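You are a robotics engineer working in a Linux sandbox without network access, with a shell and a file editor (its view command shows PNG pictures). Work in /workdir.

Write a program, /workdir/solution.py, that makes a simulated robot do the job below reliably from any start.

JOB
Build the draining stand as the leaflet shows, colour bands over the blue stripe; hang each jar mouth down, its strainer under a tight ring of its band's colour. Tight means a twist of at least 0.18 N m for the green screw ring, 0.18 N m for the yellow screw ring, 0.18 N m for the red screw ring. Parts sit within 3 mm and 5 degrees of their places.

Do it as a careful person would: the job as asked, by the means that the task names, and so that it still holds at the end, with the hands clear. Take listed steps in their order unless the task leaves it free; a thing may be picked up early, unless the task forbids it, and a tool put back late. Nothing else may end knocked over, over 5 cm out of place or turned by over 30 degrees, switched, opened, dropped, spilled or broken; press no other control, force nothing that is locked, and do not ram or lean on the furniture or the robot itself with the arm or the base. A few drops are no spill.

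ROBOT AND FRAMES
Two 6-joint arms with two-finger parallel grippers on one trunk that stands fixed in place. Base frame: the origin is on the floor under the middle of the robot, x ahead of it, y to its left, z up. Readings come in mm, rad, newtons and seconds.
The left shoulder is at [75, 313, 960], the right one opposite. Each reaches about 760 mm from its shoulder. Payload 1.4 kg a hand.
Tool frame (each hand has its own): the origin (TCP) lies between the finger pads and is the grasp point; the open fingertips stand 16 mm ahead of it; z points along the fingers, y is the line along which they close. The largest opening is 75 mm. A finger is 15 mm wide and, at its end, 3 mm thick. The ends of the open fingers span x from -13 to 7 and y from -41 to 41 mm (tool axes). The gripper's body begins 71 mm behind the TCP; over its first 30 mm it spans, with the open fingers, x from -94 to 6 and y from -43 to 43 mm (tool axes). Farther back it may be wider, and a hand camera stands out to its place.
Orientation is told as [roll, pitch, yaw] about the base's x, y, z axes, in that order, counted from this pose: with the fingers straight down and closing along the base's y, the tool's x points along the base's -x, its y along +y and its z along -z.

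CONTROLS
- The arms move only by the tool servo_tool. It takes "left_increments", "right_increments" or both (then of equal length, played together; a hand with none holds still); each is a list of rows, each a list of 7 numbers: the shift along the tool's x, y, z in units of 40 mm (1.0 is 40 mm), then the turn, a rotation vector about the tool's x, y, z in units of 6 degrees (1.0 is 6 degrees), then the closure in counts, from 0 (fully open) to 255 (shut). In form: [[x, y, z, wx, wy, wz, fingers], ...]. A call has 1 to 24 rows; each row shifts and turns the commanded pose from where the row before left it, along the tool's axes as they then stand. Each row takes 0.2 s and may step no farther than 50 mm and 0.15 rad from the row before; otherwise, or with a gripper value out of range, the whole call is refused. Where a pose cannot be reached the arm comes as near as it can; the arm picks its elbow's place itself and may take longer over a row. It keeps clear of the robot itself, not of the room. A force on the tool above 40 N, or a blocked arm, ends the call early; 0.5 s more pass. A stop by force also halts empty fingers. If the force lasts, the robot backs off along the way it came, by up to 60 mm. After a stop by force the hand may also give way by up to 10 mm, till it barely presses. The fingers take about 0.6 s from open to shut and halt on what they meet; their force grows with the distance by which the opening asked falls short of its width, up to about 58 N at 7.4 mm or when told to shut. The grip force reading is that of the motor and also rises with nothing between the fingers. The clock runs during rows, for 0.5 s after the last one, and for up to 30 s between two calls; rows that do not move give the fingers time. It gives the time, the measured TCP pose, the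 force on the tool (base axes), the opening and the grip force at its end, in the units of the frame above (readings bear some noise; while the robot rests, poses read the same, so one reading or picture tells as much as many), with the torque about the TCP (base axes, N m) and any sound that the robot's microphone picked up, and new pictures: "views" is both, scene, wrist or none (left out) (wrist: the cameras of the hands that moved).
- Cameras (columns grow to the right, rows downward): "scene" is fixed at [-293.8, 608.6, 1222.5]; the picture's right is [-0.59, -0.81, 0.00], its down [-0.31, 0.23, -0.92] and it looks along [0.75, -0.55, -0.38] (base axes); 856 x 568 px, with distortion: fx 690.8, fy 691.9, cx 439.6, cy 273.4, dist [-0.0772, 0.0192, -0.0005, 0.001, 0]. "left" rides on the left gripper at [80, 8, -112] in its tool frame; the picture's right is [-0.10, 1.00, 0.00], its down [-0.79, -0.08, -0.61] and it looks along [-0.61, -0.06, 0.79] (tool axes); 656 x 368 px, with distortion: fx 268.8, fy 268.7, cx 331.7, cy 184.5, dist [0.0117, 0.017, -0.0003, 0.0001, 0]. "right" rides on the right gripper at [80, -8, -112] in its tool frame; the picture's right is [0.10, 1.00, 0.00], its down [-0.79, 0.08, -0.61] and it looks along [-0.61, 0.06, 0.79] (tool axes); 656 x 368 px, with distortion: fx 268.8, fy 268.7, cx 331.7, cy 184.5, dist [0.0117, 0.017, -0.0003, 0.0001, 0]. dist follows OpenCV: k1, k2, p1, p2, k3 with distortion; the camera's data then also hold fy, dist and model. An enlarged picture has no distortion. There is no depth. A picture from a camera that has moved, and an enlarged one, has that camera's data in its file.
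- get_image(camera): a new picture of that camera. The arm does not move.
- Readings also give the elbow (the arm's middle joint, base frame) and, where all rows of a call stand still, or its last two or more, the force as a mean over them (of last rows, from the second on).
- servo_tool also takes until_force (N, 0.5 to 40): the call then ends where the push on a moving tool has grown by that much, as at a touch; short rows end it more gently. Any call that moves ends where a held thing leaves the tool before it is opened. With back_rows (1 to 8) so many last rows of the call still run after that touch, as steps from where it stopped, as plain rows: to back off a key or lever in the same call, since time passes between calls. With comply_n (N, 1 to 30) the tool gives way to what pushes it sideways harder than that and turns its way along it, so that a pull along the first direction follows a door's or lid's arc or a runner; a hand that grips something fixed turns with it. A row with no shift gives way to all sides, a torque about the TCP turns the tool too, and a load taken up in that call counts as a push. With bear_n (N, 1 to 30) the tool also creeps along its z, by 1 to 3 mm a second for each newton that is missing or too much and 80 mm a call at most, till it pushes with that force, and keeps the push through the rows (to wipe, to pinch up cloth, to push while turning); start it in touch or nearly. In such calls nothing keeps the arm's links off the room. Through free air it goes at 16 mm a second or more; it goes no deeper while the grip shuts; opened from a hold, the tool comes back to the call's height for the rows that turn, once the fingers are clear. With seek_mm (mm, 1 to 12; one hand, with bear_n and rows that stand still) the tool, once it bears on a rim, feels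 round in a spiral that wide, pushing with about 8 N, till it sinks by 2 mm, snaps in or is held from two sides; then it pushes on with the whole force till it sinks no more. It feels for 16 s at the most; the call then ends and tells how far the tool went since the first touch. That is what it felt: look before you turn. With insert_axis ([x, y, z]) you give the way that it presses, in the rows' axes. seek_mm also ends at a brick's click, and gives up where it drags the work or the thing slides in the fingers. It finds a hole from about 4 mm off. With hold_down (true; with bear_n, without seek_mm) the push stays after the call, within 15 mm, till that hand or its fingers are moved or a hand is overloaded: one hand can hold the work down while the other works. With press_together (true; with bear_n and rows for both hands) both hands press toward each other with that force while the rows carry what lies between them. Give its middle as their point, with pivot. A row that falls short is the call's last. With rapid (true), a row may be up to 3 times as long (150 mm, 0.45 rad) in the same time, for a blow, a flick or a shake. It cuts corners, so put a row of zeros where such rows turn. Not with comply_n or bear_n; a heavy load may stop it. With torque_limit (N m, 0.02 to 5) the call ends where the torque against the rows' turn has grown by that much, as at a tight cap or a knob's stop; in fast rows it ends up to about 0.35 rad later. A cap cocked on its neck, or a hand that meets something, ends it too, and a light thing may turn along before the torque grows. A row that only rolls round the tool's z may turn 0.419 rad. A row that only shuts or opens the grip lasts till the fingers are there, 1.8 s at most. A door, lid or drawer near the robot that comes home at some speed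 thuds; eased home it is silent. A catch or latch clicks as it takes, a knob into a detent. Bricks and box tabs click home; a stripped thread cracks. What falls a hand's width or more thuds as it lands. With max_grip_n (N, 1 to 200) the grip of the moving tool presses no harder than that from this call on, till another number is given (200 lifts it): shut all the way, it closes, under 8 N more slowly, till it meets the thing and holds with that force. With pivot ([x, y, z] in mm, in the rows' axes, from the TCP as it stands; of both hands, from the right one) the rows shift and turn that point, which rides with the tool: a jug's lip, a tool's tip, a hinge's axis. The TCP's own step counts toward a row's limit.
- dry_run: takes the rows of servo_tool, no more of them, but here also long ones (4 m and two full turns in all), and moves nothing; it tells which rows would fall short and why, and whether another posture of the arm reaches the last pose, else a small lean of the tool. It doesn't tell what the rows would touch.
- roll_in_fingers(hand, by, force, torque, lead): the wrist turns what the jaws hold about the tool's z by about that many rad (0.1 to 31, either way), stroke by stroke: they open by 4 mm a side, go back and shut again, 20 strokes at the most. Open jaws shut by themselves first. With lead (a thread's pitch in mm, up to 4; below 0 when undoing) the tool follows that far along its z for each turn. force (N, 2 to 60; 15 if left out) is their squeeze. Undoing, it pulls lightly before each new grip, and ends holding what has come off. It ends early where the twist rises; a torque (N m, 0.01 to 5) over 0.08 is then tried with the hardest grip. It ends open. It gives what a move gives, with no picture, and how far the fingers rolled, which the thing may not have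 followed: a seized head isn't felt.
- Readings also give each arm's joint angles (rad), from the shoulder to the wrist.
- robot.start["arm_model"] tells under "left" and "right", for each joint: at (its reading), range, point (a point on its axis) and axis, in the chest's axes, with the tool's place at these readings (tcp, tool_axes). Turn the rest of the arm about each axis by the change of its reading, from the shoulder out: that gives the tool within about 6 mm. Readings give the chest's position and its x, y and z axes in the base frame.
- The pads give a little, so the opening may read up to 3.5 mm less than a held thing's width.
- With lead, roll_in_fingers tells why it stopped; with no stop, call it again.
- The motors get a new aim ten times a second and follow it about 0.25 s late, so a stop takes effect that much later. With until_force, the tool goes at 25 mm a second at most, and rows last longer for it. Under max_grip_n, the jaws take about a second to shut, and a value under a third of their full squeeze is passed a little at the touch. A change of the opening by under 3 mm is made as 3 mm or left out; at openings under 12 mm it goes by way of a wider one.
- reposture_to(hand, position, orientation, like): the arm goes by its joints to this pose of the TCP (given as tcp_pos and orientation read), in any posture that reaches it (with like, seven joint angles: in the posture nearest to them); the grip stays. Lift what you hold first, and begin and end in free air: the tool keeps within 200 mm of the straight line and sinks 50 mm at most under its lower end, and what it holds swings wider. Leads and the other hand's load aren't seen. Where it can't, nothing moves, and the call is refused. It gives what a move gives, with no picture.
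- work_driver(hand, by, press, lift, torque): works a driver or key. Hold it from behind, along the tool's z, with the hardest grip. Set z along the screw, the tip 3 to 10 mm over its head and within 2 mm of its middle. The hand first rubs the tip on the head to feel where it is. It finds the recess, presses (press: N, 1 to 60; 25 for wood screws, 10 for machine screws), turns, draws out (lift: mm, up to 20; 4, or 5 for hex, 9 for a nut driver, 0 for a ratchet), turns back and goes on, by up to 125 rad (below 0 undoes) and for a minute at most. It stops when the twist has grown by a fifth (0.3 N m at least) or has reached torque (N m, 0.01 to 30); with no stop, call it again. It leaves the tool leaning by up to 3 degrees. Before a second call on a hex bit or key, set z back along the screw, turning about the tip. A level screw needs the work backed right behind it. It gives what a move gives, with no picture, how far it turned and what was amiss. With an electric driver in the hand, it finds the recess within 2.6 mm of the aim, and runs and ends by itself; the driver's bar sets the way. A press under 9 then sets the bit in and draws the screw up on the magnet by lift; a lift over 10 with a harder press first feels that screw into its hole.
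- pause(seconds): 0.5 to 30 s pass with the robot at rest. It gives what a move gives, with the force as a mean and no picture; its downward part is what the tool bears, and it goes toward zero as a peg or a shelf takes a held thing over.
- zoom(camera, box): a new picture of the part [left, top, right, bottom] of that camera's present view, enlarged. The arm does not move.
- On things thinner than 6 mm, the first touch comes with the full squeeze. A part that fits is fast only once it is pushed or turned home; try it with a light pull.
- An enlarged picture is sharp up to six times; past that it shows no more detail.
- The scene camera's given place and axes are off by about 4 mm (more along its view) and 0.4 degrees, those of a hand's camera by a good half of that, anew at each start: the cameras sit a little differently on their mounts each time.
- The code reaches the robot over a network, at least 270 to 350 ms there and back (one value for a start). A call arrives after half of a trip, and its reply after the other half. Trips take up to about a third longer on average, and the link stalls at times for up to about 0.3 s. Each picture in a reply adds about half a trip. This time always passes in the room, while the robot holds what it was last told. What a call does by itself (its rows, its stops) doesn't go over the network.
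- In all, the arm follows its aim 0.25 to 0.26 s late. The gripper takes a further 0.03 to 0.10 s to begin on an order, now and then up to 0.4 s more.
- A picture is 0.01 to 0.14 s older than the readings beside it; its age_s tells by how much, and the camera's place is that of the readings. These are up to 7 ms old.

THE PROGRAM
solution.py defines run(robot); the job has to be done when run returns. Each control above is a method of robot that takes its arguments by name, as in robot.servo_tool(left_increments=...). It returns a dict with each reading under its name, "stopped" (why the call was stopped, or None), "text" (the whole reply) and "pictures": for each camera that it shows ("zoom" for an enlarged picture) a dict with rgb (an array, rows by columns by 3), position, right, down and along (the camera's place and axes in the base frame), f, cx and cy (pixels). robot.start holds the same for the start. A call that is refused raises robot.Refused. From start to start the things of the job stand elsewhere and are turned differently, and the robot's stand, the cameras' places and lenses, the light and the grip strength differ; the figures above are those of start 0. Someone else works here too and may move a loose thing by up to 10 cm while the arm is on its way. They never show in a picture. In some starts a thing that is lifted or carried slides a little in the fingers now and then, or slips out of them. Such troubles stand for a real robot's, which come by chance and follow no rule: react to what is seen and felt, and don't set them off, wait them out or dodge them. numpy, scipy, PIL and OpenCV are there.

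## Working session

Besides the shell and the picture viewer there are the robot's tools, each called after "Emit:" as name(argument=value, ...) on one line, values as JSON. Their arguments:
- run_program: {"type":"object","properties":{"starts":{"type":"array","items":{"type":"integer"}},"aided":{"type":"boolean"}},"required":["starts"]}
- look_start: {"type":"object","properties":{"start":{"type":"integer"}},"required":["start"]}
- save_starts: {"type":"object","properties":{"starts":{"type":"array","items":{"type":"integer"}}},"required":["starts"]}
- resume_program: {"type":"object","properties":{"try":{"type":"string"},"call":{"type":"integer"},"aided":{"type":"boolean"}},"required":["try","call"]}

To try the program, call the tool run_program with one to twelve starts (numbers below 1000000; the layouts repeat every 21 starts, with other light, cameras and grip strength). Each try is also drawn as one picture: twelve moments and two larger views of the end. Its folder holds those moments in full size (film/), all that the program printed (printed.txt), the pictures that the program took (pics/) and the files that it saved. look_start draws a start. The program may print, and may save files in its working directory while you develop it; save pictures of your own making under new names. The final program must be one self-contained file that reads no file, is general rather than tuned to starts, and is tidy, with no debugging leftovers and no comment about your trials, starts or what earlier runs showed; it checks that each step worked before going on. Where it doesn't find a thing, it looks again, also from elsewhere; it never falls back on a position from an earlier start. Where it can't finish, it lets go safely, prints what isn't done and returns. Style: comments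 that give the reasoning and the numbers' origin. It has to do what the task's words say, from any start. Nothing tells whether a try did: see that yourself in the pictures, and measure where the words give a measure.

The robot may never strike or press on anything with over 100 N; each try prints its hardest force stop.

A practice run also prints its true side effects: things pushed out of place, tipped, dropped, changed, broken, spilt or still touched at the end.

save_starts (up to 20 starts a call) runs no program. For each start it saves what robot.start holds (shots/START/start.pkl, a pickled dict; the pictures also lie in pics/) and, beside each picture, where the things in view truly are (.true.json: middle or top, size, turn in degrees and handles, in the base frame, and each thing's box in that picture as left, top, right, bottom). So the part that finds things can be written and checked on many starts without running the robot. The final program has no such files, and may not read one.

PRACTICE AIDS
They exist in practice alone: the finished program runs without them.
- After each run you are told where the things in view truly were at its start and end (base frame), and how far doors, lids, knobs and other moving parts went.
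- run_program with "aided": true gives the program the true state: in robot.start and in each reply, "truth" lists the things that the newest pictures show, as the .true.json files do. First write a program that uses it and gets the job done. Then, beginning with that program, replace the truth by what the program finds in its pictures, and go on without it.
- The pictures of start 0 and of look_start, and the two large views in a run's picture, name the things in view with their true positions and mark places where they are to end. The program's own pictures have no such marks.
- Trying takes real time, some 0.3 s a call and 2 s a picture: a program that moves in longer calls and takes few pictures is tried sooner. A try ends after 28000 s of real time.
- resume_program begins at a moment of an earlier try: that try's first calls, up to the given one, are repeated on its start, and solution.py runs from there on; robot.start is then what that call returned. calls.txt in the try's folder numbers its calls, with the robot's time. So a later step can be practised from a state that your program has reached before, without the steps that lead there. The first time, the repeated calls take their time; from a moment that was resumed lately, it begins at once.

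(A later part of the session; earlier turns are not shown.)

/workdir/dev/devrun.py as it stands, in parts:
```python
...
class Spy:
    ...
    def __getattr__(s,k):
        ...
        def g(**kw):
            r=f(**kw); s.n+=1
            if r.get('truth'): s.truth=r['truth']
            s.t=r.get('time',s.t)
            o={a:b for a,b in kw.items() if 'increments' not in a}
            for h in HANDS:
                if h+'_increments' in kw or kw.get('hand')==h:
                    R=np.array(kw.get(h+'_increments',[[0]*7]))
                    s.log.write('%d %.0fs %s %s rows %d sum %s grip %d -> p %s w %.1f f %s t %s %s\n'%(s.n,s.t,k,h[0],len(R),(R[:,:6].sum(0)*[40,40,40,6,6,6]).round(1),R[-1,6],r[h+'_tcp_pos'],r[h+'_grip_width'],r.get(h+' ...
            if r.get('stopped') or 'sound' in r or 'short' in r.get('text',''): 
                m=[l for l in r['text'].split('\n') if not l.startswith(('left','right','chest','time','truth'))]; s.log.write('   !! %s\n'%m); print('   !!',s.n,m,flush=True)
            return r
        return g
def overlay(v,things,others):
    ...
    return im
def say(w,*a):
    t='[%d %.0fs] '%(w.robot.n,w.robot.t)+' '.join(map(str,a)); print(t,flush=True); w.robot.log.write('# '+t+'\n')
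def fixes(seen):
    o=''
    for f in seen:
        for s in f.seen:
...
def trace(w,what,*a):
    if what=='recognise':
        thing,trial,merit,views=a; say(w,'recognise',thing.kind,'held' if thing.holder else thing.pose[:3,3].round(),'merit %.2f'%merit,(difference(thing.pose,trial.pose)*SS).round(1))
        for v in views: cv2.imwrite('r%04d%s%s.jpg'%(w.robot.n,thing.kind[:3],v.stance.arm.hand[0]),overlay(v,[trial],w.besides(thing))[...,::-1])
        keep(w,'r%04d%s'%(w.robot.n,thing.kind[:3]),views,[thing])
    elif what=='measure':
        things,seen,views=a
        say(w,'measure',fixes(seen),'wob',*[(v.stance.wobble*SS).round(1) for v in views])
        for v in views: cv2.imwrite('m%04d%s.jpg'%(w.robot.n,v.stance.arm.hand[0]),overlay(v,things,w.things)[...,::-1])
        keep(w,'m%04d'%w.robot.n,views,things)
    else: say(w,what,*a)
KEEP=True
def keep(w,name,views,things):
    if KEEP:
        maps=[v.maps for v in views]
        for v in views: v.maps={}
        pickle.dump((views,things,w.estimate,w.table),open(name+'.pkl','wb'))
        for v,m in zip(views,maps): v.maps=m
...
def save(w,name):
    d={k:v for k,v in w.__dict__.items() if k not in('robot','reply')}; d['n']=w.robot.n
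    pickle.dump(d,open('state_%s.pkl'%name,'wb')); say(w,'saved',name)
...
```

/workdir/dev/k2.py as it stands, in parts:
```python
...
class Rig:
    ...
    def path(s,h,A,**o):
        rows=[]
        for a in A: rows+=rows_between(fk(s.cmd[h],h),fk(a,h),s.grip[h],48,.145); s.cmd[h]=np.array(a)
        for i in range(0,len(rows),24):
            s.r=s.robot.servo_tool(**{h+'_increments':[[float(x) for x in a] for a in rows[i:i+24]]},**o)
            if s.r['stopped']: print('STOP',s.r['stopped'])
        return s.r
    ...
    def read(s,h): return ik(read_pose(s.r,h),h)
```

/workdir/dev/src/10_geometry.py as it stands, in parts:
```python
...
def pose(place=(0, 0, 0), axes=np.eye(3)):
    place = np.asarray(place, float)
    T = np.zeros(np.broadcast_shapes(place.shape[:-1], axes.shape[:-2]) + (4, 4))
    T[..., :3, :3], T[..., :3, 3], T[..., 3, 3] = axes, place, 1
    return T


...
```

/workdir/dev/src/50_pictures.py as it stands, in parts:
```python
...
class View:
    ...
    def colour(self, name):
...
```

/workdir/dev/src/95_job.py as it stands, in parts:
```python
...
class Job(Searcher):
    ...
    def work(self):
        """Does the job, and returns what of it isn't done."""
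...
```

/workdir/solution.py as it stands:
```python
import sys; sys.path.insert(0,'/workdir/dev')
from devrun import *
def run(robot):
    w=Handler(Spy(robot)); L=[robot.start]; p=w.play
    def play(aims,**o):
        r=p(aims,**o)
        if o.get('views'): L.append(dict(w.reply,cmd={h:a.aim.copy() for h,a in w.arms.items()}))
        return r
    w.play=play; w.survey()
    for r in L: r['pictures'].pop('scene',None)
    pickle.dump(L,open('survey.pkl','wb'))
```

```bash
cd /workdir/dev; cat src/92_searching.py src/95_job.py
```

```text
# ----------------------------------------------------------------------------------------------------------------
# Getting over mishaps, and looking for what has been moved, dropped or not yet seen.
# ----------------------------------------------------------------------------------------------------------------

NEARBY = 170.0  # a thing may be moved by 100 mm, and one that falls bounces about as far
DISTRICTS = np.c_[tuple(grid((380, 640), (-520, -260, 0, 260, 520), (TABLE,)))]  # with NEARBY, they cover all in reach
HINT = 0.18  # the agreement from which a doubtful find is worth a closer look


class Searcher(Handler):
    def views_of(self, marks, distances, enlarged=False):
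        """Two views of the marks from different sides; by free hands, as far as there are any."""
        arms = sorted(self.arms.values(), key=lambda arm: (bool(arm.held), norm(marks.mean(0) - FOOT[arm.hand])))
        views, sight = [], None
        for arm in arms + arms[:1] * 2 + arms[1:]:
            other = self.other(arm)
            busy = [other.balls(other.angles, other.width, True)]
            angles = vantage(arm, marks, self.things, busy, self.random, distances, sight)
            if angles is not None and len(views) < 2:
                if not arm.held:
                    self.fingers(arm, WIDEST)
                self.travel(arm, angles, False)
                views += self.look([arm], marks if enlarged else None)
                sight = unit(marks.mean(0) - (arm.tool() @ arm.lens)[:3, 3])
        return views

    def seek(self, kind, colour, views, area):
        """Takes a closer look at whatever in the views might be the thing. Returns it, or None."""
        for hint, guess in find(kind, colour, views, self.table, self.things, area, 3):
            if hint > HINT:
                corners = carry(guess.pose, guess.shape.corners)
                close = self.views_of(np.vstack([corners + 1.5 * d for d in MARGINS]), (170, 330), True)
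                spot = guess.pose[:2, 3] + np.array([[-25], [25]])
                fits = find(kind, colour, close, self.table, self.things, spot) if close else []
                self.trace("seek", kind, hint, guess.pose[:3, 3], [(m, t.pose[:3, 3]) for m, t in fits], views + close)
                if fits and fits[0][0] > FOUND:
                    return self.orient(fits[0][1], views + close)
        return None

    def orient(self, thing, views):
        if thing.kind == "dish":
            face_stripe(thing, views)
        elif thing.kind == "bar":
            self.holes = read_bands(thing, views)
        return thing

    def hunt(self, kind, colour, places):
        """Looks for a thing round each of the places in turn. Returns it, or None."""
        for place in places:
            views = self.views_of(circle(0.6 * NEARBY, TABLE, 8)[:, :3] + place * [1, 1, 0], (280, 460))
            thing = views and self.seek(kind, colour, views, place[:2] + np.array([[-NEARBY], [NEARBY]]))
            if thing:
                return thing
        return None

    def find_again(self, thing):
        """Looks for a thing, first round its last place. If it stays lost it is forgotten, with what was fitted to it."""
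        fitted = [part for part in self.things if part.base is thing]
        for part in fitted + [thing]:
            self.estimate.remove(part)
        last = thing.pose[:3, 3]
        found = self.hunt(thing.kind, thing.colour, [last, *DISTRICTS[np.argsort(norm(DISTRICTS - last))[:4]]])
        if found:
            for part in fitted:
                self.estimate.add(part, FITTED)
            thing.base = None
            self.relocate(thing, found.pose, None, uncertainty_of(found, self.things))

    def retreat(self, arm):
        """Draws a hand out of a tight place: upward or back along its fingers, whichever is freer."""
        def room(way):
            angles = arm.angles_for(pose(tool[:3, 3] + np.outer((0, 0.25, 0.6, 1), way), tool[:3, :3]))
            return np.where(leeway(angles) > -3 * DEG, gaps(arm, np.nan_to_num(angles), arm.width, self.things, True).min(-1), -99)

        tool = arm.tool()
        way = max((RISE * UP, -RISE * tool[:3, 2]), key=lambda way: room(way).sum())
        if room(way)[0] < ROOM and room(way).min() > -99:
            self.nudge(arm, way, 8)

    def make_safe(self):
        """Stops pushing, sorts out which hand still holds what and draws both back. Returns what has slipped out."""
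        self.note(self.robot.pause(seconds=1))
        arms, dropped = self.arms.values(), []
        for thing in {arm.held for arm in arms} - {None}:
            holders = [arm for arm in arms if arm.held is thing and arm.holding()]
            if not holders:
                self.relocate(thing, thing.place(), None, LOOSE)
                dropped.append(thing)
            elif thing.holder not in holders:
                self.relocate(thing, inverse(holders[0].tool()) @ thing.place(), holders[0], IN_HAND)
        for arm in arms:
            self.relax(arm)
            if arm.held and arm.held.holder is not arm:
                arm.held = None
        for arm in sorted(arms, key=lambda arm: bool(arm.held)):
            if not arm.held and arm.closure == 255:
                self.fingers(arm, arm.width + 14)
            self.retreat(arm)
        return dropped

    def recover(self, mishap):
        lost = self.make_safe()
        if isinstance(mishap, Lost) and not mishap.thing.holder and mishap.thing not in lost:
            lost.append(mishap.thing)
        for thing in lost:
            if thing.base:  # it may have gone along with what it is fitted to
                self.find_again(thing.base)
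            if thing in self.things and not (thing.base and self.still_there(thing)):
                self.find_again(thing)

    def still_there(self, thing):
        try:
            self.recognise(thing, self.views_of(carry(thing.pose, thing.shape.corners), (170, 330)))
        except Lost:
            return False
        return True


# ----------------------------------------------------------------------------------------------------------------
# The job. Every step starts from what is known to be done, so after a mishap it is simply begun again.
# ----------------------------------------------------------------------------------------------------------------

STROKE = 180 * DEG  # what the wrist can roll in one go, with room to spare
PITCH = 4.0  # of the jars' thread; a ring that lies loose on the neck is home after a turn and a third
LOOSE_RING = RING_HOME + 1.3 * PITCH
ON_RING = pose(9 * UP, DOWN)  # the tool on a ring's axis, with the finger tips level with the ring's lower edge
BY_THE_RING = Grips("capped jar", pose(RING_HOME * UP) @ ON_RING[None], *np.array([[46.0], [60.0], [0]]))
TIGHT = 0.33  # N m: the 0.18 that is asked for, the 0.1 that the readings may be off by, and a margin
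ATTEMPTS = 7  # for each step


def sits(thing, T, within=4.5):
    """Whether a part is at T. A close fit keeps it within 2 mm, and one that hasn't gone in is 8 mm high or more."""
    change = difference(thing.pose, nearest(twins(thing.kind, T, 2), thing.pose))
    return not thing.holder and norm(change[:3]) < within and norm(change[3:]) < 5 * DEG


def stroke_start(arm, ring_pose, things):
    """The tool's pose on a ring from which the arm can roll through a whole stroke and lift the jar, or None."""
    tools = ring_pose @ ON_RING @ turn(2, np.arange(0, 360, 10) * DEG)
    angles = arm.angles_for(np.array([tools, shifted(tools, RISE * UP)]))
    room = gaps(arm, np.nan_to_num(angles[0]), 60, things).min(-1)
    ease = np.minimum(leeway(angles).min(0), (room - 8) * DEG)
    ease = np.min([np.roll(ease, -k) for k in range(round(STROKE / DEG / 10) + 1)], 0)
    return tools[ease.argmax()] if ease.max() > 2 * DEG else None


def rolling(arm, angles):
    """Aims that roll the tool about its axis by each of the angles and follow the thread meanwhile."""
    tools = arm.tool() @ pose(np.outer(np.r_[0, angles], UP) * PITCH / (2 * np.pi)) @ turn(2, np.r_[0, angles])
    postures = arm.angles_for(tools)
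    return arm.aim + postures[1:] - postures[0]


class Job(Searcher):
    def __init__(self, robot):
        super().__init__(robot)
        self.tight = set()  # the colours of the rings that have been tightened
        self.screwer = None  # the arm that turns the rings; the other one holds the jar then, and hangs it

    def take_stock(self):
        """Calibrates the arms and finds the parts. Returns the views."""
        views = self.survey()
        self.estimate, self.table = first_estimate(self.arms, views)
        for thing in self.things[:]:
            self.orient(thing, views)
            if thing.kind in ("leg", "bar"):
                self.estimate.add(Thing("holder" if thing.kind == "leg" else "trestles", thing.pose), LEVEL)
        return views

    def look_closer(self, views):
        """Looks from nearby for the parts that the survey has left in doubt."""
        for kind, colour, count in PARTS:
            for _ in range(count - len(self.known(kind, colour)) if kind in GRIPS else 0):
                thing = self.seek(kind, colour or LOOKS[kind], views, WHOLE_TABLE) or self.hunt(kind, colour or LOOKS[kind], DISTRICTS)
                if thing:
                    self.estimate.add(thing, uncertainty_of(thing, self.things))

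    def effort(self, thing, obstacles):
        return -1 if thing.holder else min(usable(arm, GRIPS[thing.kind], thing.pose, obstacles).cost() for arm in self.arms.values())

    def clear_site(self):
        """Sets the parts aside that the finished stand would put out of reach."""
        dish = self.part("dish")
        stand = [Thing("bar", dish.pose @ pose(BAR_HEIGHT * UP))]
        stand += [Thing("capped jar", stand[0].pose @ pose((x, 0, BAR_HALF + JAR_SHOULDER), DOWN)) for x in HOLES]
        fixed = [thing for thing in self.things if thing.kind not in GRIPS]
        for thing in self.known("jar") + self.known("strainer") + self.known("ring"):
            if thing.holder:
                self.stow(thing.holder)
            elif dish.distance(thing.pose[:3, 3]) < 200 and self.effort(thing, fixed + stand) > max(self.effort(thing, fixed), 1) + 0.5:
                takes = {arm: usable(arm, GRIPS[thing.kind], thing.pose, self.besides(thing)) for arm in self.arms.values()}
                _, arm, grips, T = self.staging(thing, takes, {arm: GRIPS[thing.kind] for arm in takes})
                if arm:
                    self.pick(arm, thing, grips)
                    self.put(thing, Goal(lambda: T))

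    def known(self, kind, colour=None):
        return [thing for thing in self.estimate.all(kind) if colour in (None, thing.colour)]

    def part(self, kind, colour=None, taken=()):
        """A part of this kind: the one that is in hand, or else the easiest to take. It is hunted if none is known."""
        options = [thing for thing in self.known(kind, colour) if thing not in taken]
        if not options:
            thing = self.hunt(kind, colour or LOOKS[kind], DISTRICTS)
            if not thing:
                raise Missing(f"no {colour + ' ' if colour else ''}{kind} can be found")
            self.estimate.add(thing, uncertainty_of(thing, self.things))
            return thing
        return min(options, key=lambda thing: self.effort(thing, self.besides(thing))) if options[1:] else options[0]

    def seated(self, kind, goal):
        return next((thing for thing in self.known(kind) if sits(thing, goal.place())), None)

    def seat(self, thing, goal):
        self.put(thing, goal)
        if not sits(thing, goal.place()):
            raise Mishap(f"the {thing.kind} doesn't sit in its place")
        return thing

    def build_stand(self):
        """Stands both legs in the dish's sockets and lays the bar on them. The bar's frame has the bands on the same
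        side as the dish's frame has the stripe, so it only has to be laid parallel. Returns the bar."""
        dish = self.part("dish")
        sockets = [Goal(lambda x=x: dish.pose @ pose((x, 0, SOCKET_FLOOR + LEG_HALF)), [dish],
                        lambda x=x: carry(dish.pose, rectangle(6, 26, SOCKET_TOP, x, step=12)[:, :3]),
                        SOCKET_TOP - SOCKET_FLOOR) for x in ENDS]
        for bar in self.known("bar"):
            if sits(bar, dish.pose @ pose(BAR_HEIGHT * UP), 6):
                return bar
        for goal in sockets:
            if not self.seated("leg", goal):
                self.seat(self.part("leg", taken=[self.seated("leg", socket) for socket in sockets]), goal)
        legs = [self.seated("leg", goal) for goal in sockets]
        if None in legs:
            raise Mishap("a leg has left its socket")

        def on_legs():
            a, b = (leg.pose[:2, 3] for leg in legs)
            return pose([*(a + b) / 2, TABLE + BAR_HEIGHT]) @ turn(2, np.arctan2(*(b - a)[::-1]))

        def tenons():
            return np.vstack([carry(leg.pose, rectangle(3.5, 12, LEG_HALF, step=8)[:, :3]) for leg in legs])

        return self.seat(self.part("bar"), Goal(on_legs, legs, tenons, LEG_HALF - LEG_SHOULDER))

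    def hang_jar(self, colour):
        """Fits a jar with its strainer and ring while it stands upright, where both can be seen and lie still, and
        then hangs it by its shoulder in the hole by the ring's colour."""
        bar = self.build_stand()
        x = self.holes[colour]
        goal = Goal(lambda: bar.pose @ pose((x, 0, BAR_HALF + JAR_SHOULDER), DOWN), [bar],
                    lambda: carry(bar.pose, circle(24.5, BAR_HALF, 8, x)[:, :3]), RING_HOME + RING_HALF - JAR_SHOULDER, 110)
        capped = self.known("capped jar", colour)
        if capped and colour in self.tight and sits(capped[0], goal.place()):
            return
        wanted = {arm: usable(arm, GRIPS["capped jar"], goal.place(), self.besides(*capped), goal.rise)
                  for arm in self.arms.values()}
        hanger = min(wanted, key=lambda arm: wanted[arm].cost() + norm(bar.pose[:3, 3] - FOOT[arm.hand]) / 100)
        self.screwer = self.other(hanger)
        jar = capped[0] if capped else self.cap_jar(colour)
        if colour not in self.tight:
            if jar.holder is not self.screwer or angle_between(jar.pose[:3, 2], -UP) > 8 * DEG:
                self.stand_for_work(jar)
                self.pick(self.screwer, jar, BY_THE_RING)
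            self.hand_over(self.screwer, wanted[hanger], STROKE)
            self.tighten(jar)
            self.tight.add(colour)
            self.withdraw(self.screwer)
        self.seat(jar, goal)

    def workable(self, jar, T):
        others = [thing for thing in self.besides(jar) if thing.base is not jar]
        return T[2, 2] > 0.99 and stroke_start(self.screwer, T @ pose(LOOSE_RING * UP), others) is not None

    def stand_for_work(self, jar):
        """Stands a jar where the screwing arm has room for whole strokes, if it doesn't stand so already."""
        if jar.holder or not self.workable(jar, jar.pose):
            spots = free_spots(self.table, self.besides(jar), self.screwer, self.other(self.screwer), 95)
            places = [T for T in pose(np.reshape(spots, (-1, 3))) @ STANDING.pose if self.workable(jar, T)]
            if not places:
                raise Mishap("there is no room to work on a jar")
            self.put(jar, Goal(lambda: places[0]))
            if not self.workable(jar, jar.pose):
                raise Mishap("the jar doesn't stand where it was put")

    def cap_jar(self, colour):
        """Puts strainer and ring on a jar and starts the thread. Returns the three as one thing, in the screwing hand."""
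        begun = [thing.base for thing in self.things if thing.base and thing.base.kind == "jar"]
        ready = [jar for jar in self.known("jar") if jar.holder or self.workable(jar, jar.pose)]
        jar = (begun + ready + [None])[0] or self.part("jar")
        self.stand_for_work(jar)

        def rim():
            return carry(jar.pose, circle(NECK_RADIUS, JAR_HALF, 8)[:, :3])

        goal = Goal(lambda: jar.pose @ pose((MESH_TOP - STRAINER_HALF) * UP), [jar], rim, 2 * STRAINER_HALF - FLANGE)
        strainer = self.seated("strainer", goal) or self.seat(self.part("strainer"), goal)
        ring = self.part("ring", colour)
        goal = Goal(lambda: jar.pose @ pose(LOOSE_RING * UP), [jar, strainer], rim, MESH_TOP + RING_HALF - LOOSE_RING)
        if not sits(ring, goal.place()):
            self.seat(ring, goal)
        self.start_thread(jar, ring)
        capped = Thing("capped jar", pose([*ring.pose[:2, 3], jar.pose[2, 3]]), colour)
        for thing in (jar, strainer, ring):
            self.estimate.remove(thing)
        self.close_on(self.screwer, capped, 46)
        self.nudge(self.screwer, RISE * UP, 8)
        self.check_hold(self.screwer, self.look([self.screwer]))
        return capped

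    def start_thread(self, jar, ring):
        """Two strokes, pressing with 5 N. The jar slips round on the table for part of each, but the ring takes
        more than half a turn of thread, which is enough to lift the jar by."""
        arm = self.screwer
        aimed = stroke_start(arm, pose(ring.pose[:3, 3]), [thing for thing in self.besides(jar) if thing.base is not jar])
        if aimed is None:
            raise Mishap("there is no room to turn the ring")
        self.fingers(arm, BY_THE_RING.openings[0])
        self.travel(arm, arm.angles_for(shifted(aimed, RISE * UP)))
        if self.recognise(ring, self.look([arm])) > 12:
            raise Lost(ring)
        for stroke in range(2):
            if stroke:
                self.fingers(arm, BY_THE_RING.openings[0])
                self.move({arm: rolling(arm, np.linspace(0, -STROKE, 14)[1:])})
                self.recognise(ring, self.look([arm]))
            self.measure([arm], [ring], carry(ring.pose, ring.shape.corners))
            tool = pose([*ring.pose[:2, 3], jar.pose[2, 3] + LOOSE_RING - 1.5 * stroke + ON_RING[2, 3]], aimed[:3, :3])
            self.glide(arm, shifted(tool, 25 * UP * (not stroke)), 2)
            self.glide(arm, tool, 0.8, (0, 0, 12))
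            self.fingers(arm, 0)
            arm.held_width = BY_THE_RING.widths[0]
            if not arm.holding():
                raise Lost(ring)
            between = inverse(arm.tool()) @ ring.pose
            aims = rolling(arm, np.linspace(0, STROKE, 24)[1:])
            self.move({arm: aims + lead_for(aims, -5 * UP)})
            self.relax(arm)
            jar.pose = shifted(jar.pose, ((arm.tool() @ between)[:3, 3] - ring.pose[:3, 3]) * [1, 1, 0])
            ring.pose = pose([*(arm.tool() @ between)[:2, 3], ring.pose[2, 3] - 1.5])

    def twist(self):
        """The twist on the ring as each of the two hands reads it."""
        axis = self.screwer.tool()[:3, 2]
        return np.array([-self.screwer.torque @ axis, self.other(self.screwer).torque @ axis])

    def tighten(self, jar):
        """Screws the ring home while the other hand holds the jar. Once it is seated, the twist grows by 0.03 N m
        for each degree, so the last steps are short: the fingers would slip off at about 0.7 N m."""
        arm, turned = self.screwer, 0
        for _ in range(5):
            start, rolled = arm.tool(), 0
            while rolled < STROKE - 5 * DEG:
                step = min((10 if self.twist().mean() < 0.12 else 5) * DEG, STROKE - rolled)
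                self.move({arm: rolling(arm, [step])})
                rolled += step
                if self.twist().mean() > TIGHT:
                    self.note(self.robot.pause(seconds=0.5))
                    self.trace("tight", (turned + rolled) / DEG, self.twist())
                    if self.twist().mean() > TIGHT and self.twist().min() > 0.8 * TIGHT:
                        return
                if not all(hand.holding() for hand in self.arms.values()):
                    raise Mishap("a hand has slipped off the jar")
            turned += rolled
            self.relax(arm)
            self.fingers(arm, BY_THE_RING.openings[0])
            self.move({arm: rolling(arm, np.linspace(0, -rolled, 14)[1:])})
            self.check_hold(jar.holder, self.look(self.arms.values()))
            self.measure(self.arms.values(), [jar], carry(jar.place(), jar.shape.corners))
            self.glide(arm, nearest(twins(jar.kind, jar.place(), 2) @ BY_THE_RING.poses[0], start), 0.8, (0, 0, 12), 1)
            self.fingers(arm, 0)
        raise Mishap("the ring turns and turns without getting tight")

    def inspect(self):
        """Looks the finished stand over, so that whatever has got out of place since it was put is done again."""
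        things = self.known("bar") + self.known("capped jar")
        views = self.views_of(np.vstack([carry(thing.pose, thing.shape.corners) for thing in things]), (250, 400))
        for thing in things:
            self.recognise(thing, views)

    def persist(self, step, *arguments):
        """Runs a step till it works. Returns None then, or else the last mishap."""
        mishap = None
        for attempt in range(ATTEMPTS + 1):
            try:
                if mishap:
                    self.recover(mishap)
                if attempt == ATTEMPTS or isinstance(mishap, Missing):
                    break
                step(*arguments)
                return None
            except (Mishap, self.robot.Refused) as error:
                print(f"{step.__name__}: {error}")
                mishap = error
        return mishap

    def finish(self):
        """Puts down whatever is still held and takes both hands clear."""
        for arm in self.arms.values():
            if arm.held:
                self.stow(arm)
        for arm in self.arms.values():
            self.fingers(arm, WIDEST)
            self.travel(arm, PARKED[arm.hand], False)

    def work(self):
        """Does the job, and returns what of it isn't done."""
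        self.persist(self.look_closer, self.take_stock())
        self.persist(self.clear_site)
        undone = []
        for last in (False, True):
            mishap = self.persist(self.build_stand)
            if mishap:
                undone = [f"the stand and its jars ({mishap})"]
                break
            mishaps = {colour: self.persist(self.hang_jar, colour) for colour in self.hanging_order()}
            undone = [f"the {colour} jar ({mishap})" for colour, mishap in mishaps.items() if mishap]
            if not last:
                self.persist(self.inspect)
        if self.persist(self.finish):
            undone.append("taking the hands clear")
        return undone

    def hanging_order(self):
        """The hole farthest from the nearer arm comes first, so that the hand needn't reach over a jar."""
        bar = self.part("bar")
        foot = min(FOOT.values(), key=lambda foot: norm(bar.pose[:3, 3] - foot))
        return sorted(self.holes, key=lambda colour: -norm(carry(bar.pose, self.holes[colour] * X[None])[0] - foot))


def run(robot):
    undone = Job(robot).work()
    print("Not done: " + "; ".join(undone) if undone else "The stand is built and all three jars hang in it.")
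```

```bash
cd /workdir/dev; cat lib.py ed.py show.py; python - <<'E'
import re
s=open('devrun.py').read()
s=s.replace("""    else: say(w,what,*a)
KEEP=True""","""    elif what=='seek':
        kind,hint,at,fits,views=a
        say(w,'seek',kind,'%.2f'%hint,at.round(),[(round(float(m),2),p.round()) for m,p in fits])
        for i,v in enumerate(views[-2:]): cv2.imwrite('s%04d%s%d.jpg'%(w.robot.n,kind[:3],i),v.image[...,::-1])
        keep(w,'s%04d%s'%(w.robot.n,kind[:3]),views[-4:],w.things)
    else: say(w,what,*a)
KEEP=True""")
s=s.replace("""def say(w,*a):
    t='[%d %.0fs] '%(w.robot.n,w.robot.t)+' '.join(map(str,a)); print(t,flush=True); w.robot.log.write('# '+t+'\\n')""","""def say(w,*a):
    t='[%d %.0fs] '%(w.robot.n,w.robot.t)+' '.join(map(str,a)); w.robot.log.write('# '+t+'\\n')
    with open('say.txt','a') as f: f.write(t+'\\n')""")
s=s.replace("s.log.write('   !! %s\\n'%m); print('   !!',s.n,m,flush=True)","s.log.write('   !! %s\\n'%m); open('say.txt','a').write('   !! %d %s\\n'%(s.n,m))")
s+='''
def wrap(cls,name,state=False):
    f=getattr(cls,name)
    def g(w,*a,**k):
        say(w,'>>',name,*[getattr(x,'hand',None) or getattr(x,'kind',None) or (x if isinstance(x,(str,Exception)) else '') for x in a])
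        if state: save(w,'%04d_%s'%(w.robot.n,name))
        try: return f(w,*a,**k)
        except Exception as e:
            if not getattr(e,'told',0):
                e.told=1; say(w,'XX',name,repr(e)); w.robot.log.write(traceback.format_exc())
            raise
    g.__name__=name; setattr(cls,name,g)
for n in ('clear_site','hang_jar','inspect','finish','cap_jar','look_closer','start_thread'): wrap(lib.Job,n,n in('hang_jar','clear_site','inspect'))
for n in ('recover','find_again','hunt'): wrap(lib.Searcher,n)
for n in ('put','pick','draw_in','stow','hand_over','withdraw'): wrap(lib.Handler,n)
_fe=lib.Job.take_stock
def take_stock(w):
    v=_fe(w); say(w,'stock',[(t.kind[:4],t.colour[:3] if t.colour else '',t.pose[:3,3].round().astype(int).tolist()) for t in w.things if t.kind in GRIPS or t.kind=='dish'],w.holes); return v
lib.Job.take_stock=take_stock
def main(robot):
    w=Job(Spy(robot)); t0=time.process_time()
    try: undone=w.work()
    except Exception:
        say(w,'CRASH',traceback.format_exc()); print(traceback.format_exc()[-600:]); return
    say(w,'END',undone,'cpu %.0f'%(time.process_time()-t0)); print('END',undone,w.robot.n,'calls')
'''
open('devrun.py','w').write(s)
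open('../solution.py','w').write('''import sys; sys.path.insert(0,'/workdir/dev')
import devrun
def run(robot):
    devrun.main(robot)
''')
E
python -c "import devrun"; du -sh /workdir/runs; df -h /workdir | tail -1; free -m
```

```text
"""loads the source modules into one namespace for offline work"""
import glob,os
os.environ['OPENBLAS_NUM_THREADS']='1'
for _f in sorted(glob.glob('/workdir/dev/src/*.py')): exec(compile(open(_f).read(),_f,'exec'))
np.set_printoptions(precision=2,suppress=True,linewidth=200)
def sub(f,a,b,c=1):
    s=open('/workdir/dev/src/'+f).read(); assert a in s,(f,a); open('/workdir/dev/src/'+f,'w').write(s.replace(a,b,c))
def between(f,a,b,new):
    s=open('/workdir/dev/src/'+f).read(); i=s.index(a); j=s.index(b,i) if b else len(s); open('/workdir/dev/src/'+f,'w').write(s[:i]+new+s[j:])
from devrun import *
def load(f):
    views,things,est,table=pickle.load(open(f,'rb')); return views,things,est,table
def big(v,things,others,scale=2,crop=None,dots=True):
    im=cv2.resize(v.image,None,fx=scale,fy=scale,interpolation=cv2.INTER_CUBIC); P=[]
    for s in sightings([v],things,others):
        for q,sd in zip(s.locate()[1],s.side):
            P.append(q)
            if dots: cv2.circle(im,tuple((((q+.5)*scale-.5)*16).astype(int)),16,(255,0,255) if sd else (0,255,255),-1,cv2.LINE_AA,4)
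    if crop and P:
        P=np.array(P)*scale; a=np.maximum(P.min(0)-crop,0).astype(int); b=(P.max(0)+crop).astype(int); im=im[a[1]:b[1],a[0]:b[0]]
    return im
def sheet(ims,cols,h,name='/workdir/view/a.png'):
    ims=[cv2.resize(i,None,fx=h/i.shape[0],fy=h/i.shape[0],interpolation=cv2.INTER_AREA if h<i.shape[0] else cv2.INTER_CUBIC) for i in ims]
    rows=[np.hstack([np.pad(i,((0,h+2-i.shape[0]),(0,2),(0,0))) for i in ims[k:k+cols]]) for k in range(0,len(ims),cols)]; W=max(r.shape[1] for r in rows)
    cv2.imwrite(name,np.vstack([np.pad(r,((0,0),(0,W-r.shape[1]),(0,0))) for r in rows])[...,::-1])
906M	/workdir/runs
/dev/vda        252G  2.8G   79G   4% /
               total        used        free      shared  buff/cache   available
Mem:            3984         380        3482          13         346        3604
Swap:              0           0           0
```

Emit:
run_program(starts=[1,2,3,4,5,7], aided=true)

```text
start 1: the program ran to its end; ended at 1668 s after 1041 calls; force stops 0; side effects: none; picture: runs/019_start1/film.png
truly, at the start (base frame, mm): drip dish middle [403.0, 39.0, 746.0], turned -90.0 degrees; holed bar middle [406.0, 437.0, 765.0], turned 1.0 degrees; stand leg middle [498.0, 329.0, 785.0], turned -89.0 degrees; stand leg middle [499.0, 269.0, 785.0], turned -89.0 degrees; sprouting jar middle [592.0, -356.0, 786.0], turned 91.0 degrees; mesh strainer middle [267.0, -58.0, 741.0], turned 14.0 degrees; sprouting jar middle [519.0, -199.0, 796.0], turned -54.0 degrees; mesh strainer middle [303.0, 98.0, 741.0], turned 176.0 degrees; sprouting jar middle [448.0, -374.0, 796.0], turned -58.0 degrees; mesh strainer middle [304.0, -335.0, 751.0], turned 14.0 degrees; green screw ring middle [264.0, 252.0, 753.0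], turned 32.0 degrees; yellow screw ring middle [308.0, 325.0, 753.0], turned -89.0 degrees; red screw ring middle [398.0, 327.0, 753.0], turned -89.0 degrees; draining stand parts board middle [404.0, -282.0, 740.0], turned -92.0 degrees; draining stand parts board middle [407.0, 357.0, 748.0], turned -89.0 degrees
truly, at the end (base frame, mm): drip dish middle [417.0, 48.0, 746.0], turned -86.0 degrees; holed bar middle [418.0, 47.0, 811.0], turned -86.0 degrees; stand leg middle [427.0, -76.0, 780.0], turned -86.0 degrees; stand leg middle [408.0, 171.0, 780.0], turned -86.0 degrees; sprouting jar middle [570.0, -20.0, 763.0], turned 39.0 degrees; mesh strainer middle [485.0, -19.0, 774.0], turned 151.0 degrees; sprouting jar middle [560.0, 124.0, 762.0], turned -126.0 degrees; mesh strainer middle [600.0, -56.0, 763.0], turned -141.0 degrees; sprouting jar middle [496.0, 26.0, 769.0], turned -59.0 degrees; mesh strainer middle [597.0, 97.0, 763.0], turned -126.0 degrees; green screw ring middle [601.0, -57.0, 763.0], turned 39.0 degrees; yellow screw ring middle [598.0, 96.0, 762.0], turned 54.0 degrees; red screw ring middle [485.0, -20.0, 775.0], turned 171.0 degrees; draining stand parts board middle [404.0, -282.0, 740.0], turned -92.0 degrees; draining stand leaflet middle [733.0, 41.0, 868.0], turned -101.0 degrees; napkin middle [581.0, -544.0, 757.0], its own corners [[689.0, -546.0, 741.0], [591.0, -508.0, 735.0], [471.0, -518.0, 736.0], [560.0, -602.0, 736.0]], 16% lying open
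inspect: the capped jar isn't where it was
 File "/workdir/dev/src/95_job.py", line 262, in inspect
    views = self.views_of(np.vstack([carry(thing.pose, thing.shape.corners) for thing in things]), (250, 400))
                          ~~~~~~~~~^^^^^^^^^^^^^^^^^^^^^^^^^^^^^^^^^^^^^^^^^^^^^^^^^^^^^^^^^^^^^^
    return _nx.concatenate(arrs, 0, dtype=dtype, casting=casting)
           ~~~~~~~~~~~~~~~^^^^^^^^^^^^^^^^^^^^^^^^^^^^^^^^^^^^^^^
ValueError: need at least one array to concatenate

start 2: the program ran to its end; ended at 1875 s after 958 calls; force stops 0; side effects: none; picture: runs/019_start2/film.png
truly, at the start (base frame, mm): drip dish middle [440.0, 140.0, 746.0], turned -90.0 degrees; holed bar middle [410.0, 530.0, 765.0], turned 0.0 degrees; stand leg middle [500.0, 420.0, 785.0], turned -90.0 degrees; stand leg middle [500.0, 360.0, 785.0], turned -90.0 degrees; sprouting jar middle [311.0, 2.0, 786.0], turned -45.0 degrees; mesh strainer middle [609.0, -340.0, 741.0], turned -36.0 degrees; sprouting jar middle [349.0, -224.0, 796.0], turned -131.0 degrees; mesh strainer middle [336.0, -358.0, 741.0], turned 51.0 degrees; sprouting jar middle [349.0, -92.0, 796.0], turned -95.0 degrees; mesh strainer middle [570.0, -200.0, 747.0], turned 47.0 degrees; green screw ring middle [263.0, 268.0, 743.0], turned 54.0 degrees; yellow screw ring middle [310.0, 420.0, 753.0], turned -90.0 degrees; red screw ring middle [400.0, 420.0, 753.0], turned -90.0 degrees; napkin middle [581.0, -443.0, 757.0], its own corners [[689.0, -446.0, 741.0], [591.0, -408.0, 735.0], [471.0, -418.0, 736.0], [561.0, -502.0, 736.0]], 16% lying open; draining stand parts board middle [410.0, 450.0, 748.0], turned -90.0 degrees; draining stand parts board middle [410.0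, -170.0, 740.0], turned -90.0 degrees
truly, at the end (base frame, mm): drip dish middle [440.0, 140.0, 746.0], turned -90.0 degrees; holed bar middle [441.0, 139.0, 811.0], turned -90.0 degrees; stand leg middle [440.0, 16.0, 780.0], turned -90.0 degrees; stand leg middle [440.0, 264.0, 780.0], turned -90.0 degrees; sprouting jar middle [647.0, -7.0, 762.0], turned -178.0 degrees; mesh strainer middle [609.0, -340.0, 741.0], turned -36.0 degrees; sprouting jar middle [349.0, -224.0, 796.0], turned -131.0 degrees; mesh strainer middle [645.0, 39.0, 762.0], turned 2.0 degrees; sprouting jar middle [349.0, -92.0, 796.0], turned -95.0 degrees; mesh strainer middle [570.0, -200.0, 747.0], turned 47.0 degrees; green screw ring middle [263.0, 268.0, 743.0], turned 54.0 degrees; yellow screw ring middle [310.0, 420.0, 753.0], turned -90.0 degrees; red screw ring middle [645.0, 41.0, 762.0], turned 2.0 degrees; draining stand parts board middle [410.0, 450.0, 748.0], turned -90.0 degrees; draining stand leaflet middle [731.0, 180.0, 868.0], turned -78.0 degrees; draining stand parts board middle [410.0, -170.0, 740.0], turned -90.0 degrees
hang_jar: the capped jar isn't where it was
hang_jar: the left hand has met something
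hang_jar: no leg can be found
hang_jar: the leg isn't where it was
hang_jar: no leg can be found
hang_jar: no leg can be found
 File "/workdir/dev/src/95_job.py", line 262, in inspect
    views = self.views_of(np.vstack([carry(thing.pose, thing.shape.corners) for thing in things]), (250, 400))
                          ~~~~~~~~~^^^^^^^^^^^^^^^^^^^^^^^^^^^^^^^^^^^^^^^^^^^^^^^^^^^^^^^^^^^^^^
    return _nx.concatenate(arrs, 0, dtype=dtype, casting=casting)
           ~~~~~~~~~~~~~~~^^^^^^^^^^^^^^^^^^^^^^^^^^^^^^^^^^^^^^^
ValueError: need at least one array to concatenate

start 3: the program ran to its end; ended at 2118 s after 1259 calls; force stops 0; side effects: none; picture: runs/019_start3/film.png
truly, at the start (base frame, mm): drip dish middle [497.0, 35.0, 746.0], turned -89.0 degrees; holed bar middle [458.0, 458.0, 765.0], turned 1.0 degrees; stand leg middle [550.0, 350.0, 785.0], turned -89.0 degrees; stand leg middle [551.0, 290.0, 785.0], turned -89.0 degrees; sprouting jar middle [670.0, -147.0, 781.0], turned -87.0 degrees; mesh strainer middle [313.0, -134.0, 751.0], turned -162.0 degrees; sprouting jar middle [414.0, -181.0, 796.0], turned -110.0 degrees; mesh strainer middle [557.0, -333.0, 751.0], turned 102.0 degrees; sprouting jar middle [544.0, -446.0, 786.0], turned -117.0 degrees; mesh strainer middle [620.0, -284.0, 747.0], turned -79.0 degrees; green screw ring middle [377.0, 8.0, 743.0], turned 178.0 degrees; yellow screw ring middle [360.0, 346.0, 753.0], turned -89.0 degrees; red screw ring middle [450.0, 348.0, 753.0], turned -89.0 degrees; draining stand parts board middle [459.0, -261.0, 740.0], turned -90.0 degrees; draining stand parts board middle [460.0, 378.0, 748.0], turned -89.0 degrees
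truly, at the end (base frame, mm): drip dish middle [498.0, 35.0, 746.0], turned -89.0 degrees; holed bar middle [498.0, 35.0, 811.0], turned -89.0 degrees; stand leg middle [501.0, -89.0, 780.0], turned -89.0 degrees; stand leg middle [495.0, 159.0, 780.0], turned -89.0 degrees; sprouting jar middle [670.0, -147.0, 781.0], turned -87.0 degrees; mesh strainer middle [670.0, 51.0, 762.0], turned -171.0 degrees; sprouting jar middle [376.0, -202.0, 772.0], turned 108.0 degrees; mesh strainer middle [332.0, -217.0, 772.0], turned 108.0 degrees; sprouting jar middle [677.0, 5.0, 762.0], turned -171.0 degrees; mesh strainer middle [620.0, -284.0, 747.0], turned -79.0 degrees; green screw ring middle [377.0, 8.0, 743.0], turned 178.0 degrees; yellow screw ring middle [670.0, 52.0, 762.0], turned 9.0 degrees; red screw ring middle [330.0, -217.0, 772.0], turned 108.0 degrees; draining stand parts board middle [460.0, 378.0, 748.0], turned -89.0 degrees; draining stand leaflet middle [806.0, 43.0, 868.0], turned -94.0 degrees; draining stand parts board middle [459.0, -261.0, 740.0], turned -90.0 degrees
truly, parts that move: pizza box right back ear turns from 90 (shut) to 0 (open) degrees: 0 at the start, 0 to 0 on the way, 0 at the end; pizza box right lid wing turns from 90 (shut) to 0 (open) degrees: 0 at the start, 0 to 0 on the way, 0 at the end
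build_stand: the leg doesn't go in
hang_jar: the capped jar isn't where it was
hang_jar: the left hand has met something
hang_jar: no leg can be found
hang_jar: the leg isn't where it was
hang_jar: the leg isn't where it was
hang_jar: the leg is out of reach
hang_jar: the leg is out of reach
hang_jar: the leg is out of reach
hang_jar: the leg is out of reach
hang_jar: the leg is out of reach
 File "/workdir/dev/src/95_job.py", line 262, in inspect
    views = self.views_of(np.vstack([carry(thing.pose, thing.shape.corners) for thing in things]), (250, 400))
                          ~~~~~~~~~^^^^^^^^^^^^^^^^^^^^^^^^^^^^^^^^^^^^^^^^^^^^^^^^^^^^^^^^^^^^^^
    return _nx.concatenate(arrs, 0, dtype=dtype, casting=casting)
           ~~~~~~~~~~~~~~~^^^^^^^^^^^^^^^^^^^^^^^^^^^^^^^^^^^^^^^
ValueError: need at least one array to concatenate

start 4: the program ran to its end; ended at 2792 s after 1550 calls; force stops 0; side effects: jr strainer1 on the floor; jr jar2 on the floor; jr ring2 on the floor; picture: runs/019_start4/film.png
truly, at the start (base frame, mm): drip dish middle [407.0, 143.0, 746.0], turned -100.0 degrees; holed bar middle [410.0, 530.0, 765.0], turned 0.0 degrees; stand leg middle [500.0, 420.0, 785.0], turned -90.0 degrees; stand leg middle [500.0, 360.0, 785.0], turned -90.0 degrees; sprouting jar middle [552.0, 212.0, 786.0], turned 34.0 degrees; mesh strainer middle [273.0, -58.0, 751.0], turned 131.0 degrees; sprouting jar middle [392.0, -89.0, 796.0], turned -151.0 degrees; mesh strainer middle [436.0, -373.0, 741.0], turned -150.0 degrees; sprouting jar middle [290.0, -132.0, 796.0], turned 175.0 degrees; mesh strainer middle [296.0, -228.0, 751.0], turned -143.0 degrees; green screw ring middle [538.0, 307.0, 751.0], turned 63.0 degrees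; yellow screw ring middle [310.0, 420.0, 753.0], turned -90.0 degrees; red screw ring middle [400.0, 420.0, 753.0], turned -90.0 degrees; draining stand parts board middle [410.0, -170.0, 740.0], turned -90.0 degrees; draining stand parts board middle [410.0, 450.0, 748.0], turned -90.0 degrees
truly, at the end (base frame, mm): drip dish middle [407.0, 143.0, 746.0], turned -100.0 degrees; holed bar middle [407.0, 143.0, 811.0], turned -100.0 degrees; stand leg middle [385.0, 21.0, 780.0], turned -100.0 degrees; stand leg middle [429.0, 265.0, 780.0], turned -100.0 degrees; sprouting jar middle [478.0, 39.0, 762.0], turned -19.0 degrees; mesh strainer middle [589.0, 144.0, 763.0], turned 170.0 degrees; sprouting jar middle [596.0, 190.0, 763.0], turned 171.0 degrees; mesh strainer middle [493.0, 83.0, 762.0], turned 161.0 degrees; green screw ring middle [494.0, 84.0, 762.0], turned -19.0 degrees; yellow screw ring middle [588.0, 143.0, 763.0], turned -9.0 degrees; draining stand leaflet middle [749.0, 111.0, 868.0], turned -77.0 degrees; draining stand parts board middle [410.0, 450.0, 748.0], turned -90.0 degrees; draining stand parts board middle [410.0, -170.0, 740.0], turned -90.0 degrees
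hang_jar: the capped jar isn't where it was
/workdir/dev/src/70_finding.py:69: RuntimeWarning: invalid value encountered in divide
  scores.append(cv2.filter2D(share, -1, inside / inside.sum() - 0.7 * rim / rim.sum()))
hang_jar: the left hand has met something
hang_jar: the jar isn't where it was
hang_jar: no red ring can be found
hang_jar: the capped jar isn't where it was
hang_jar: the capped jar isn't where it was
hang_jar: no yellow ring can be found
hang_jar: the capped jar isn't where it was
hang_jar: the left hand has met something
hang_jar: the left arm finds no free path
hang_jar: no leg can be found
 File "/workdir/dev/src/95_job.py", line 262, in inspect
    views = self.views_of(np.vstack([carry(thing.pose, thing.shape.corners) for thing in things]), (250, 400))
                          ~~~~~~~~~^^^^^^^^^^^^^^^^^^^^^^^^^^^^^^^^^^^^^^^^^^^^^^^^^^^^^^^^^^^^^^
    return _nx.concatenate(arrs, 0, dtype=dtype, casting=casting)
           ~~~~~~~~~~~~~~~^^^^^^^^^^^^^^^^^^^^^^^^^^^^^^^^^^^^^^^
ValueError: need at least one array to concatenate

start 5: the program ran to its end; ended at 6299 s after 4900 calls; force stops 0; side effects: none; picture: runs/019_start5/film.png
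truly, at the start (base frame, mm): drip dish middle [407.0, 94.0, 746.0], turned -81.0 degrees; holed bar middle [402.0, 501.0, 765.0], turned 0.0 degrees; stand leg middle [492.0, 391.0, 785.0], turned -90.0 degrees; stand leg middle [493.0, 331.0, 785.0], turned -90.0 degrees; sprouting jar middle [508.0, -36.0, 763.0], turned 173.0 degrees; mesh strainer middle [480.0, -245.0, 751.0], turned 1.0 degrees; sprouting jar middle [279.0, -20.0, 762.0], turned 177.0 degrees; mesh strainer middle [590.0, -200.0, 741.0], turned 72.0 degrees; sprouting jar middle [425.0, -344.0, 796.0], turned 95.0 degrees; mesh strainer middle [665.0, -276.0, 741.0], turned -61.0 degrees; green screw ring middle [309.0, 322.0, 753.0], turned -64.0 degrees; yellow screw ring middle [302.0, 391.0, 753.0], turned -90.0 degrees; red screw ring middle [392.0, 391.0, 753.0], turned -90.0 degrees; napkin middle [581.0, -493.0, 757.0], its own corners [[689.0, -496.0, 741.0], [591.0, -458.0, 735.0], [471.0, -468.0, 736.0], [561.0, -552.0, 736.0]], 16% lying open; draining stand parts board middle [394.0, -232.0, 740.0], turned -94.0 degrees; draining stand parts board middle [402.0, 421.0, 748.0], turned -90.0 degrees
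truly, at the end (base frame, mm): drip dish middle [407.0, 94.0, 746.0], turned -81.0 degrees; holed bar middle [406.0, 94.0, 811.0], turned 99.0 degrees; stand leg middle [388.0, 217.0, 780.0], turned -81.0 degrees; stand leg middle [425.0, -28.0, 780.0], turned -82.0 degrees; sprouting jar middle [508.0, -36.0, 763.0], turned 173.0 degrees; mesh strainer middle [254.0, -20.0, 832.0], turned -105.0 degrees; sprouting jar middle [469.0, -323.0, 773.0], turned -123.0 degrees; mesh strainer middle [399.0, -237.0, 751.0], turned -61.0 degrees; sprouting jar middle [254.0, -20.0, 786.0], turned -54.0 degrees; mesh strainer middle [665.0, -276.0, 741.0], turned -61.0 degrees; green screw ring middle [254.0, -20.0, 834.0], turned -80.0 degrees; yellow screw ring middle [303.0, 391.0, 753.0], turned -90.0 degrees; red screw ring middle [393.0, 391.0, 753.0], turned -90.0 degrees; draining stand parts board middle [402.0, 421.0, 748.0], turned -90.0 degrees; draining stand parts board middle [394.0, -231.0, 740.0], turned -94.0 degrees
hang_jar: the capped jar isn't where it was
/workdir/dev/src/70_finding.py:69: RuntimeWarning: invalid value encountered in divide
  scores.append(cv2.filter2D(share, -1, inside / inside.sum() - 0.7 * rim / rim.sum()))
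hang_jar: the capped jar isn't where it was
hang_jar: the capped jar isn't where it was
hang_jar: the strainer doesn't sit in its place
hang_jar: the jar isn't where it was
hang_jar: the right hand has met something
hang_jar: the strainer doesn't go in
hang_jar: the strainer doesn't go in
hang_jar: the strainer isn't where it was
hang_jar: the strainer isn't where it was
hang_jar: the strainer isn't where it was
hang_jar: the strainer isn't where it was
hang_jar: the strainer isn't where it was
hang_jar: the strainer isn't where it was
hang_jar: the strainer doesn't go in
hang_jar: the strainer doesn't go in
hang_jar: the strainer doesn't go in
hang_jar: the strainer doesn't go in
hang_jar: the strainer doesn't go in
hang_jar: the strainer doesn't go in
hang_jar: the strainer isn't where it was
hang_jar: the jar isn't where it was
hang_jar: the strainer doesn't go in
hang_jar: the strainer doesn't go in
hang_jar: the strainer doesn't go in
hang_jar: the strainer doesn't go in
hang_jar: the strainer doesn't go in
hang_jar: the strainer doesn't go in
hang_jar: the strainer doesn't go in
hang_jar: the strainer doesn't go in
hang_jar: the strainer doesn't go in
hang_jar: the strainer doesn't go in
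hang_jar: the strainer doesn't go in
hang_jar: the strainer doesn't go in
hang_jar: the strainer doesn't go in
hang_jar: the strainer doesn't go in
hang_jar: the strainer doesn't go in
hang_jar: the strainer doesn't go in
hang_jar: the strainer doesn't go in
hang_jar: the strainer doesn't go in
hang_jar: the strainer doesn't go in
hang_jar: the strainer doesn't go in
finish: the strainer doesn't go in
END ["the green jar (the strainer doesn't go in)", "the yellow jar (the strainer doesn't go in)", "the red jar (the strainer doesn't go in)"] 4900 calls

start 7: the program ran to its end; ended at 2034 s after 1244 calls; force stops 0; side effects: none; picture: runs/019_start7/film.png
truly, at the start (base frame, mm): drip dish middle [491.0, 71.0, 746.0], turned -91.0 degrees; holed bar middle [460.0, 505.0, 765.0], turned -1.0 degrees; stand leg middle [547.0, 392.0, 785.0], turned -91.0 degrees; stand leg middle [546.0, 332.0, 785.0], turned -91.0 degrees; sprouting jar middle [610.0, 43.0, 786.0], turned 123.0 degrees; mesh strainer middle [310.0, -226.0, 751.0], turned 119.0 degrees; sprouting jar middle [647.0, -204.0, 762.0], turned 86.0 degrees; mesh strainer middle [368.0, -4.0, 741.0], turned 161.0 degrees; sprouting jar middle [494.0, -175.0, 796.0], turned 142.0 degrees; mesh strainer middle [408.0, -399.0, 748.0], turned -96.0 degrees; green screw ring middle [379.0, 262.0, 743.0], turned -41.0 degrees; yellow screw ring middle [357.0, 397.0, 753.0], turned -91.0 degrees; red screw ring middle [447.0, 395.0, 753.0], turned -91.0 degrees; draining stand parts board middle [435.0, -256.0, 740.0], turned -91.0 degrees; draining stand parts board middle [458.0, 425.0, 748.0], turned -91.0 degrees
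truly, at the end (base frame, mm): drip dish middle [491.0, 71.0, 746.0], turned -91.0 degrees; holed bar middle [492.0, 71.0, 811.0], turned -91.0 degrees; stand leg middle [489.0, -52.0, 780.0], turned -91.0 degrees; stand leg middle [494.0, 196.0, 780.0], turned -91.0 degrees; sprouting jar middle [494.0, 144.0, 848.0], turned -1.0 degrees; mesh strainer middle [491.0, -4.0, 801.0], turned -11.0 degrees; sprouting jar middle [493.0, 71.0, 848.0], turned -29.0 degrees; mesh strainer middle [495.0, 144.0, 801.0], turned 166.0 degrees; sprouting jar middle [491.0, -4.0, 848.0], turned 164.0 degrees; mesh strainer middle [493.0, 70.0, 801.0], turned 27.0 degrees; green screw ring middle [494.0, 144.0, 800.0], turned 97.0 degrees; yellow screw ring middle [493.0, 71.0, 800.0], turned 55.0 degrees; red screw ring middle [491.0, -4.0, 800.0], turned 79.0 degrees; draining stand parts board middle [458.0, 425.0, 748.0], turned -91.0 degrees; draining stand parts board middle [435.0, -256.0, 740.0], turned -91.0 degrees
hang_jar: the strainer isn't where it was
hang_jar: the strainer isn't where it was
END [] 1244 calls
```

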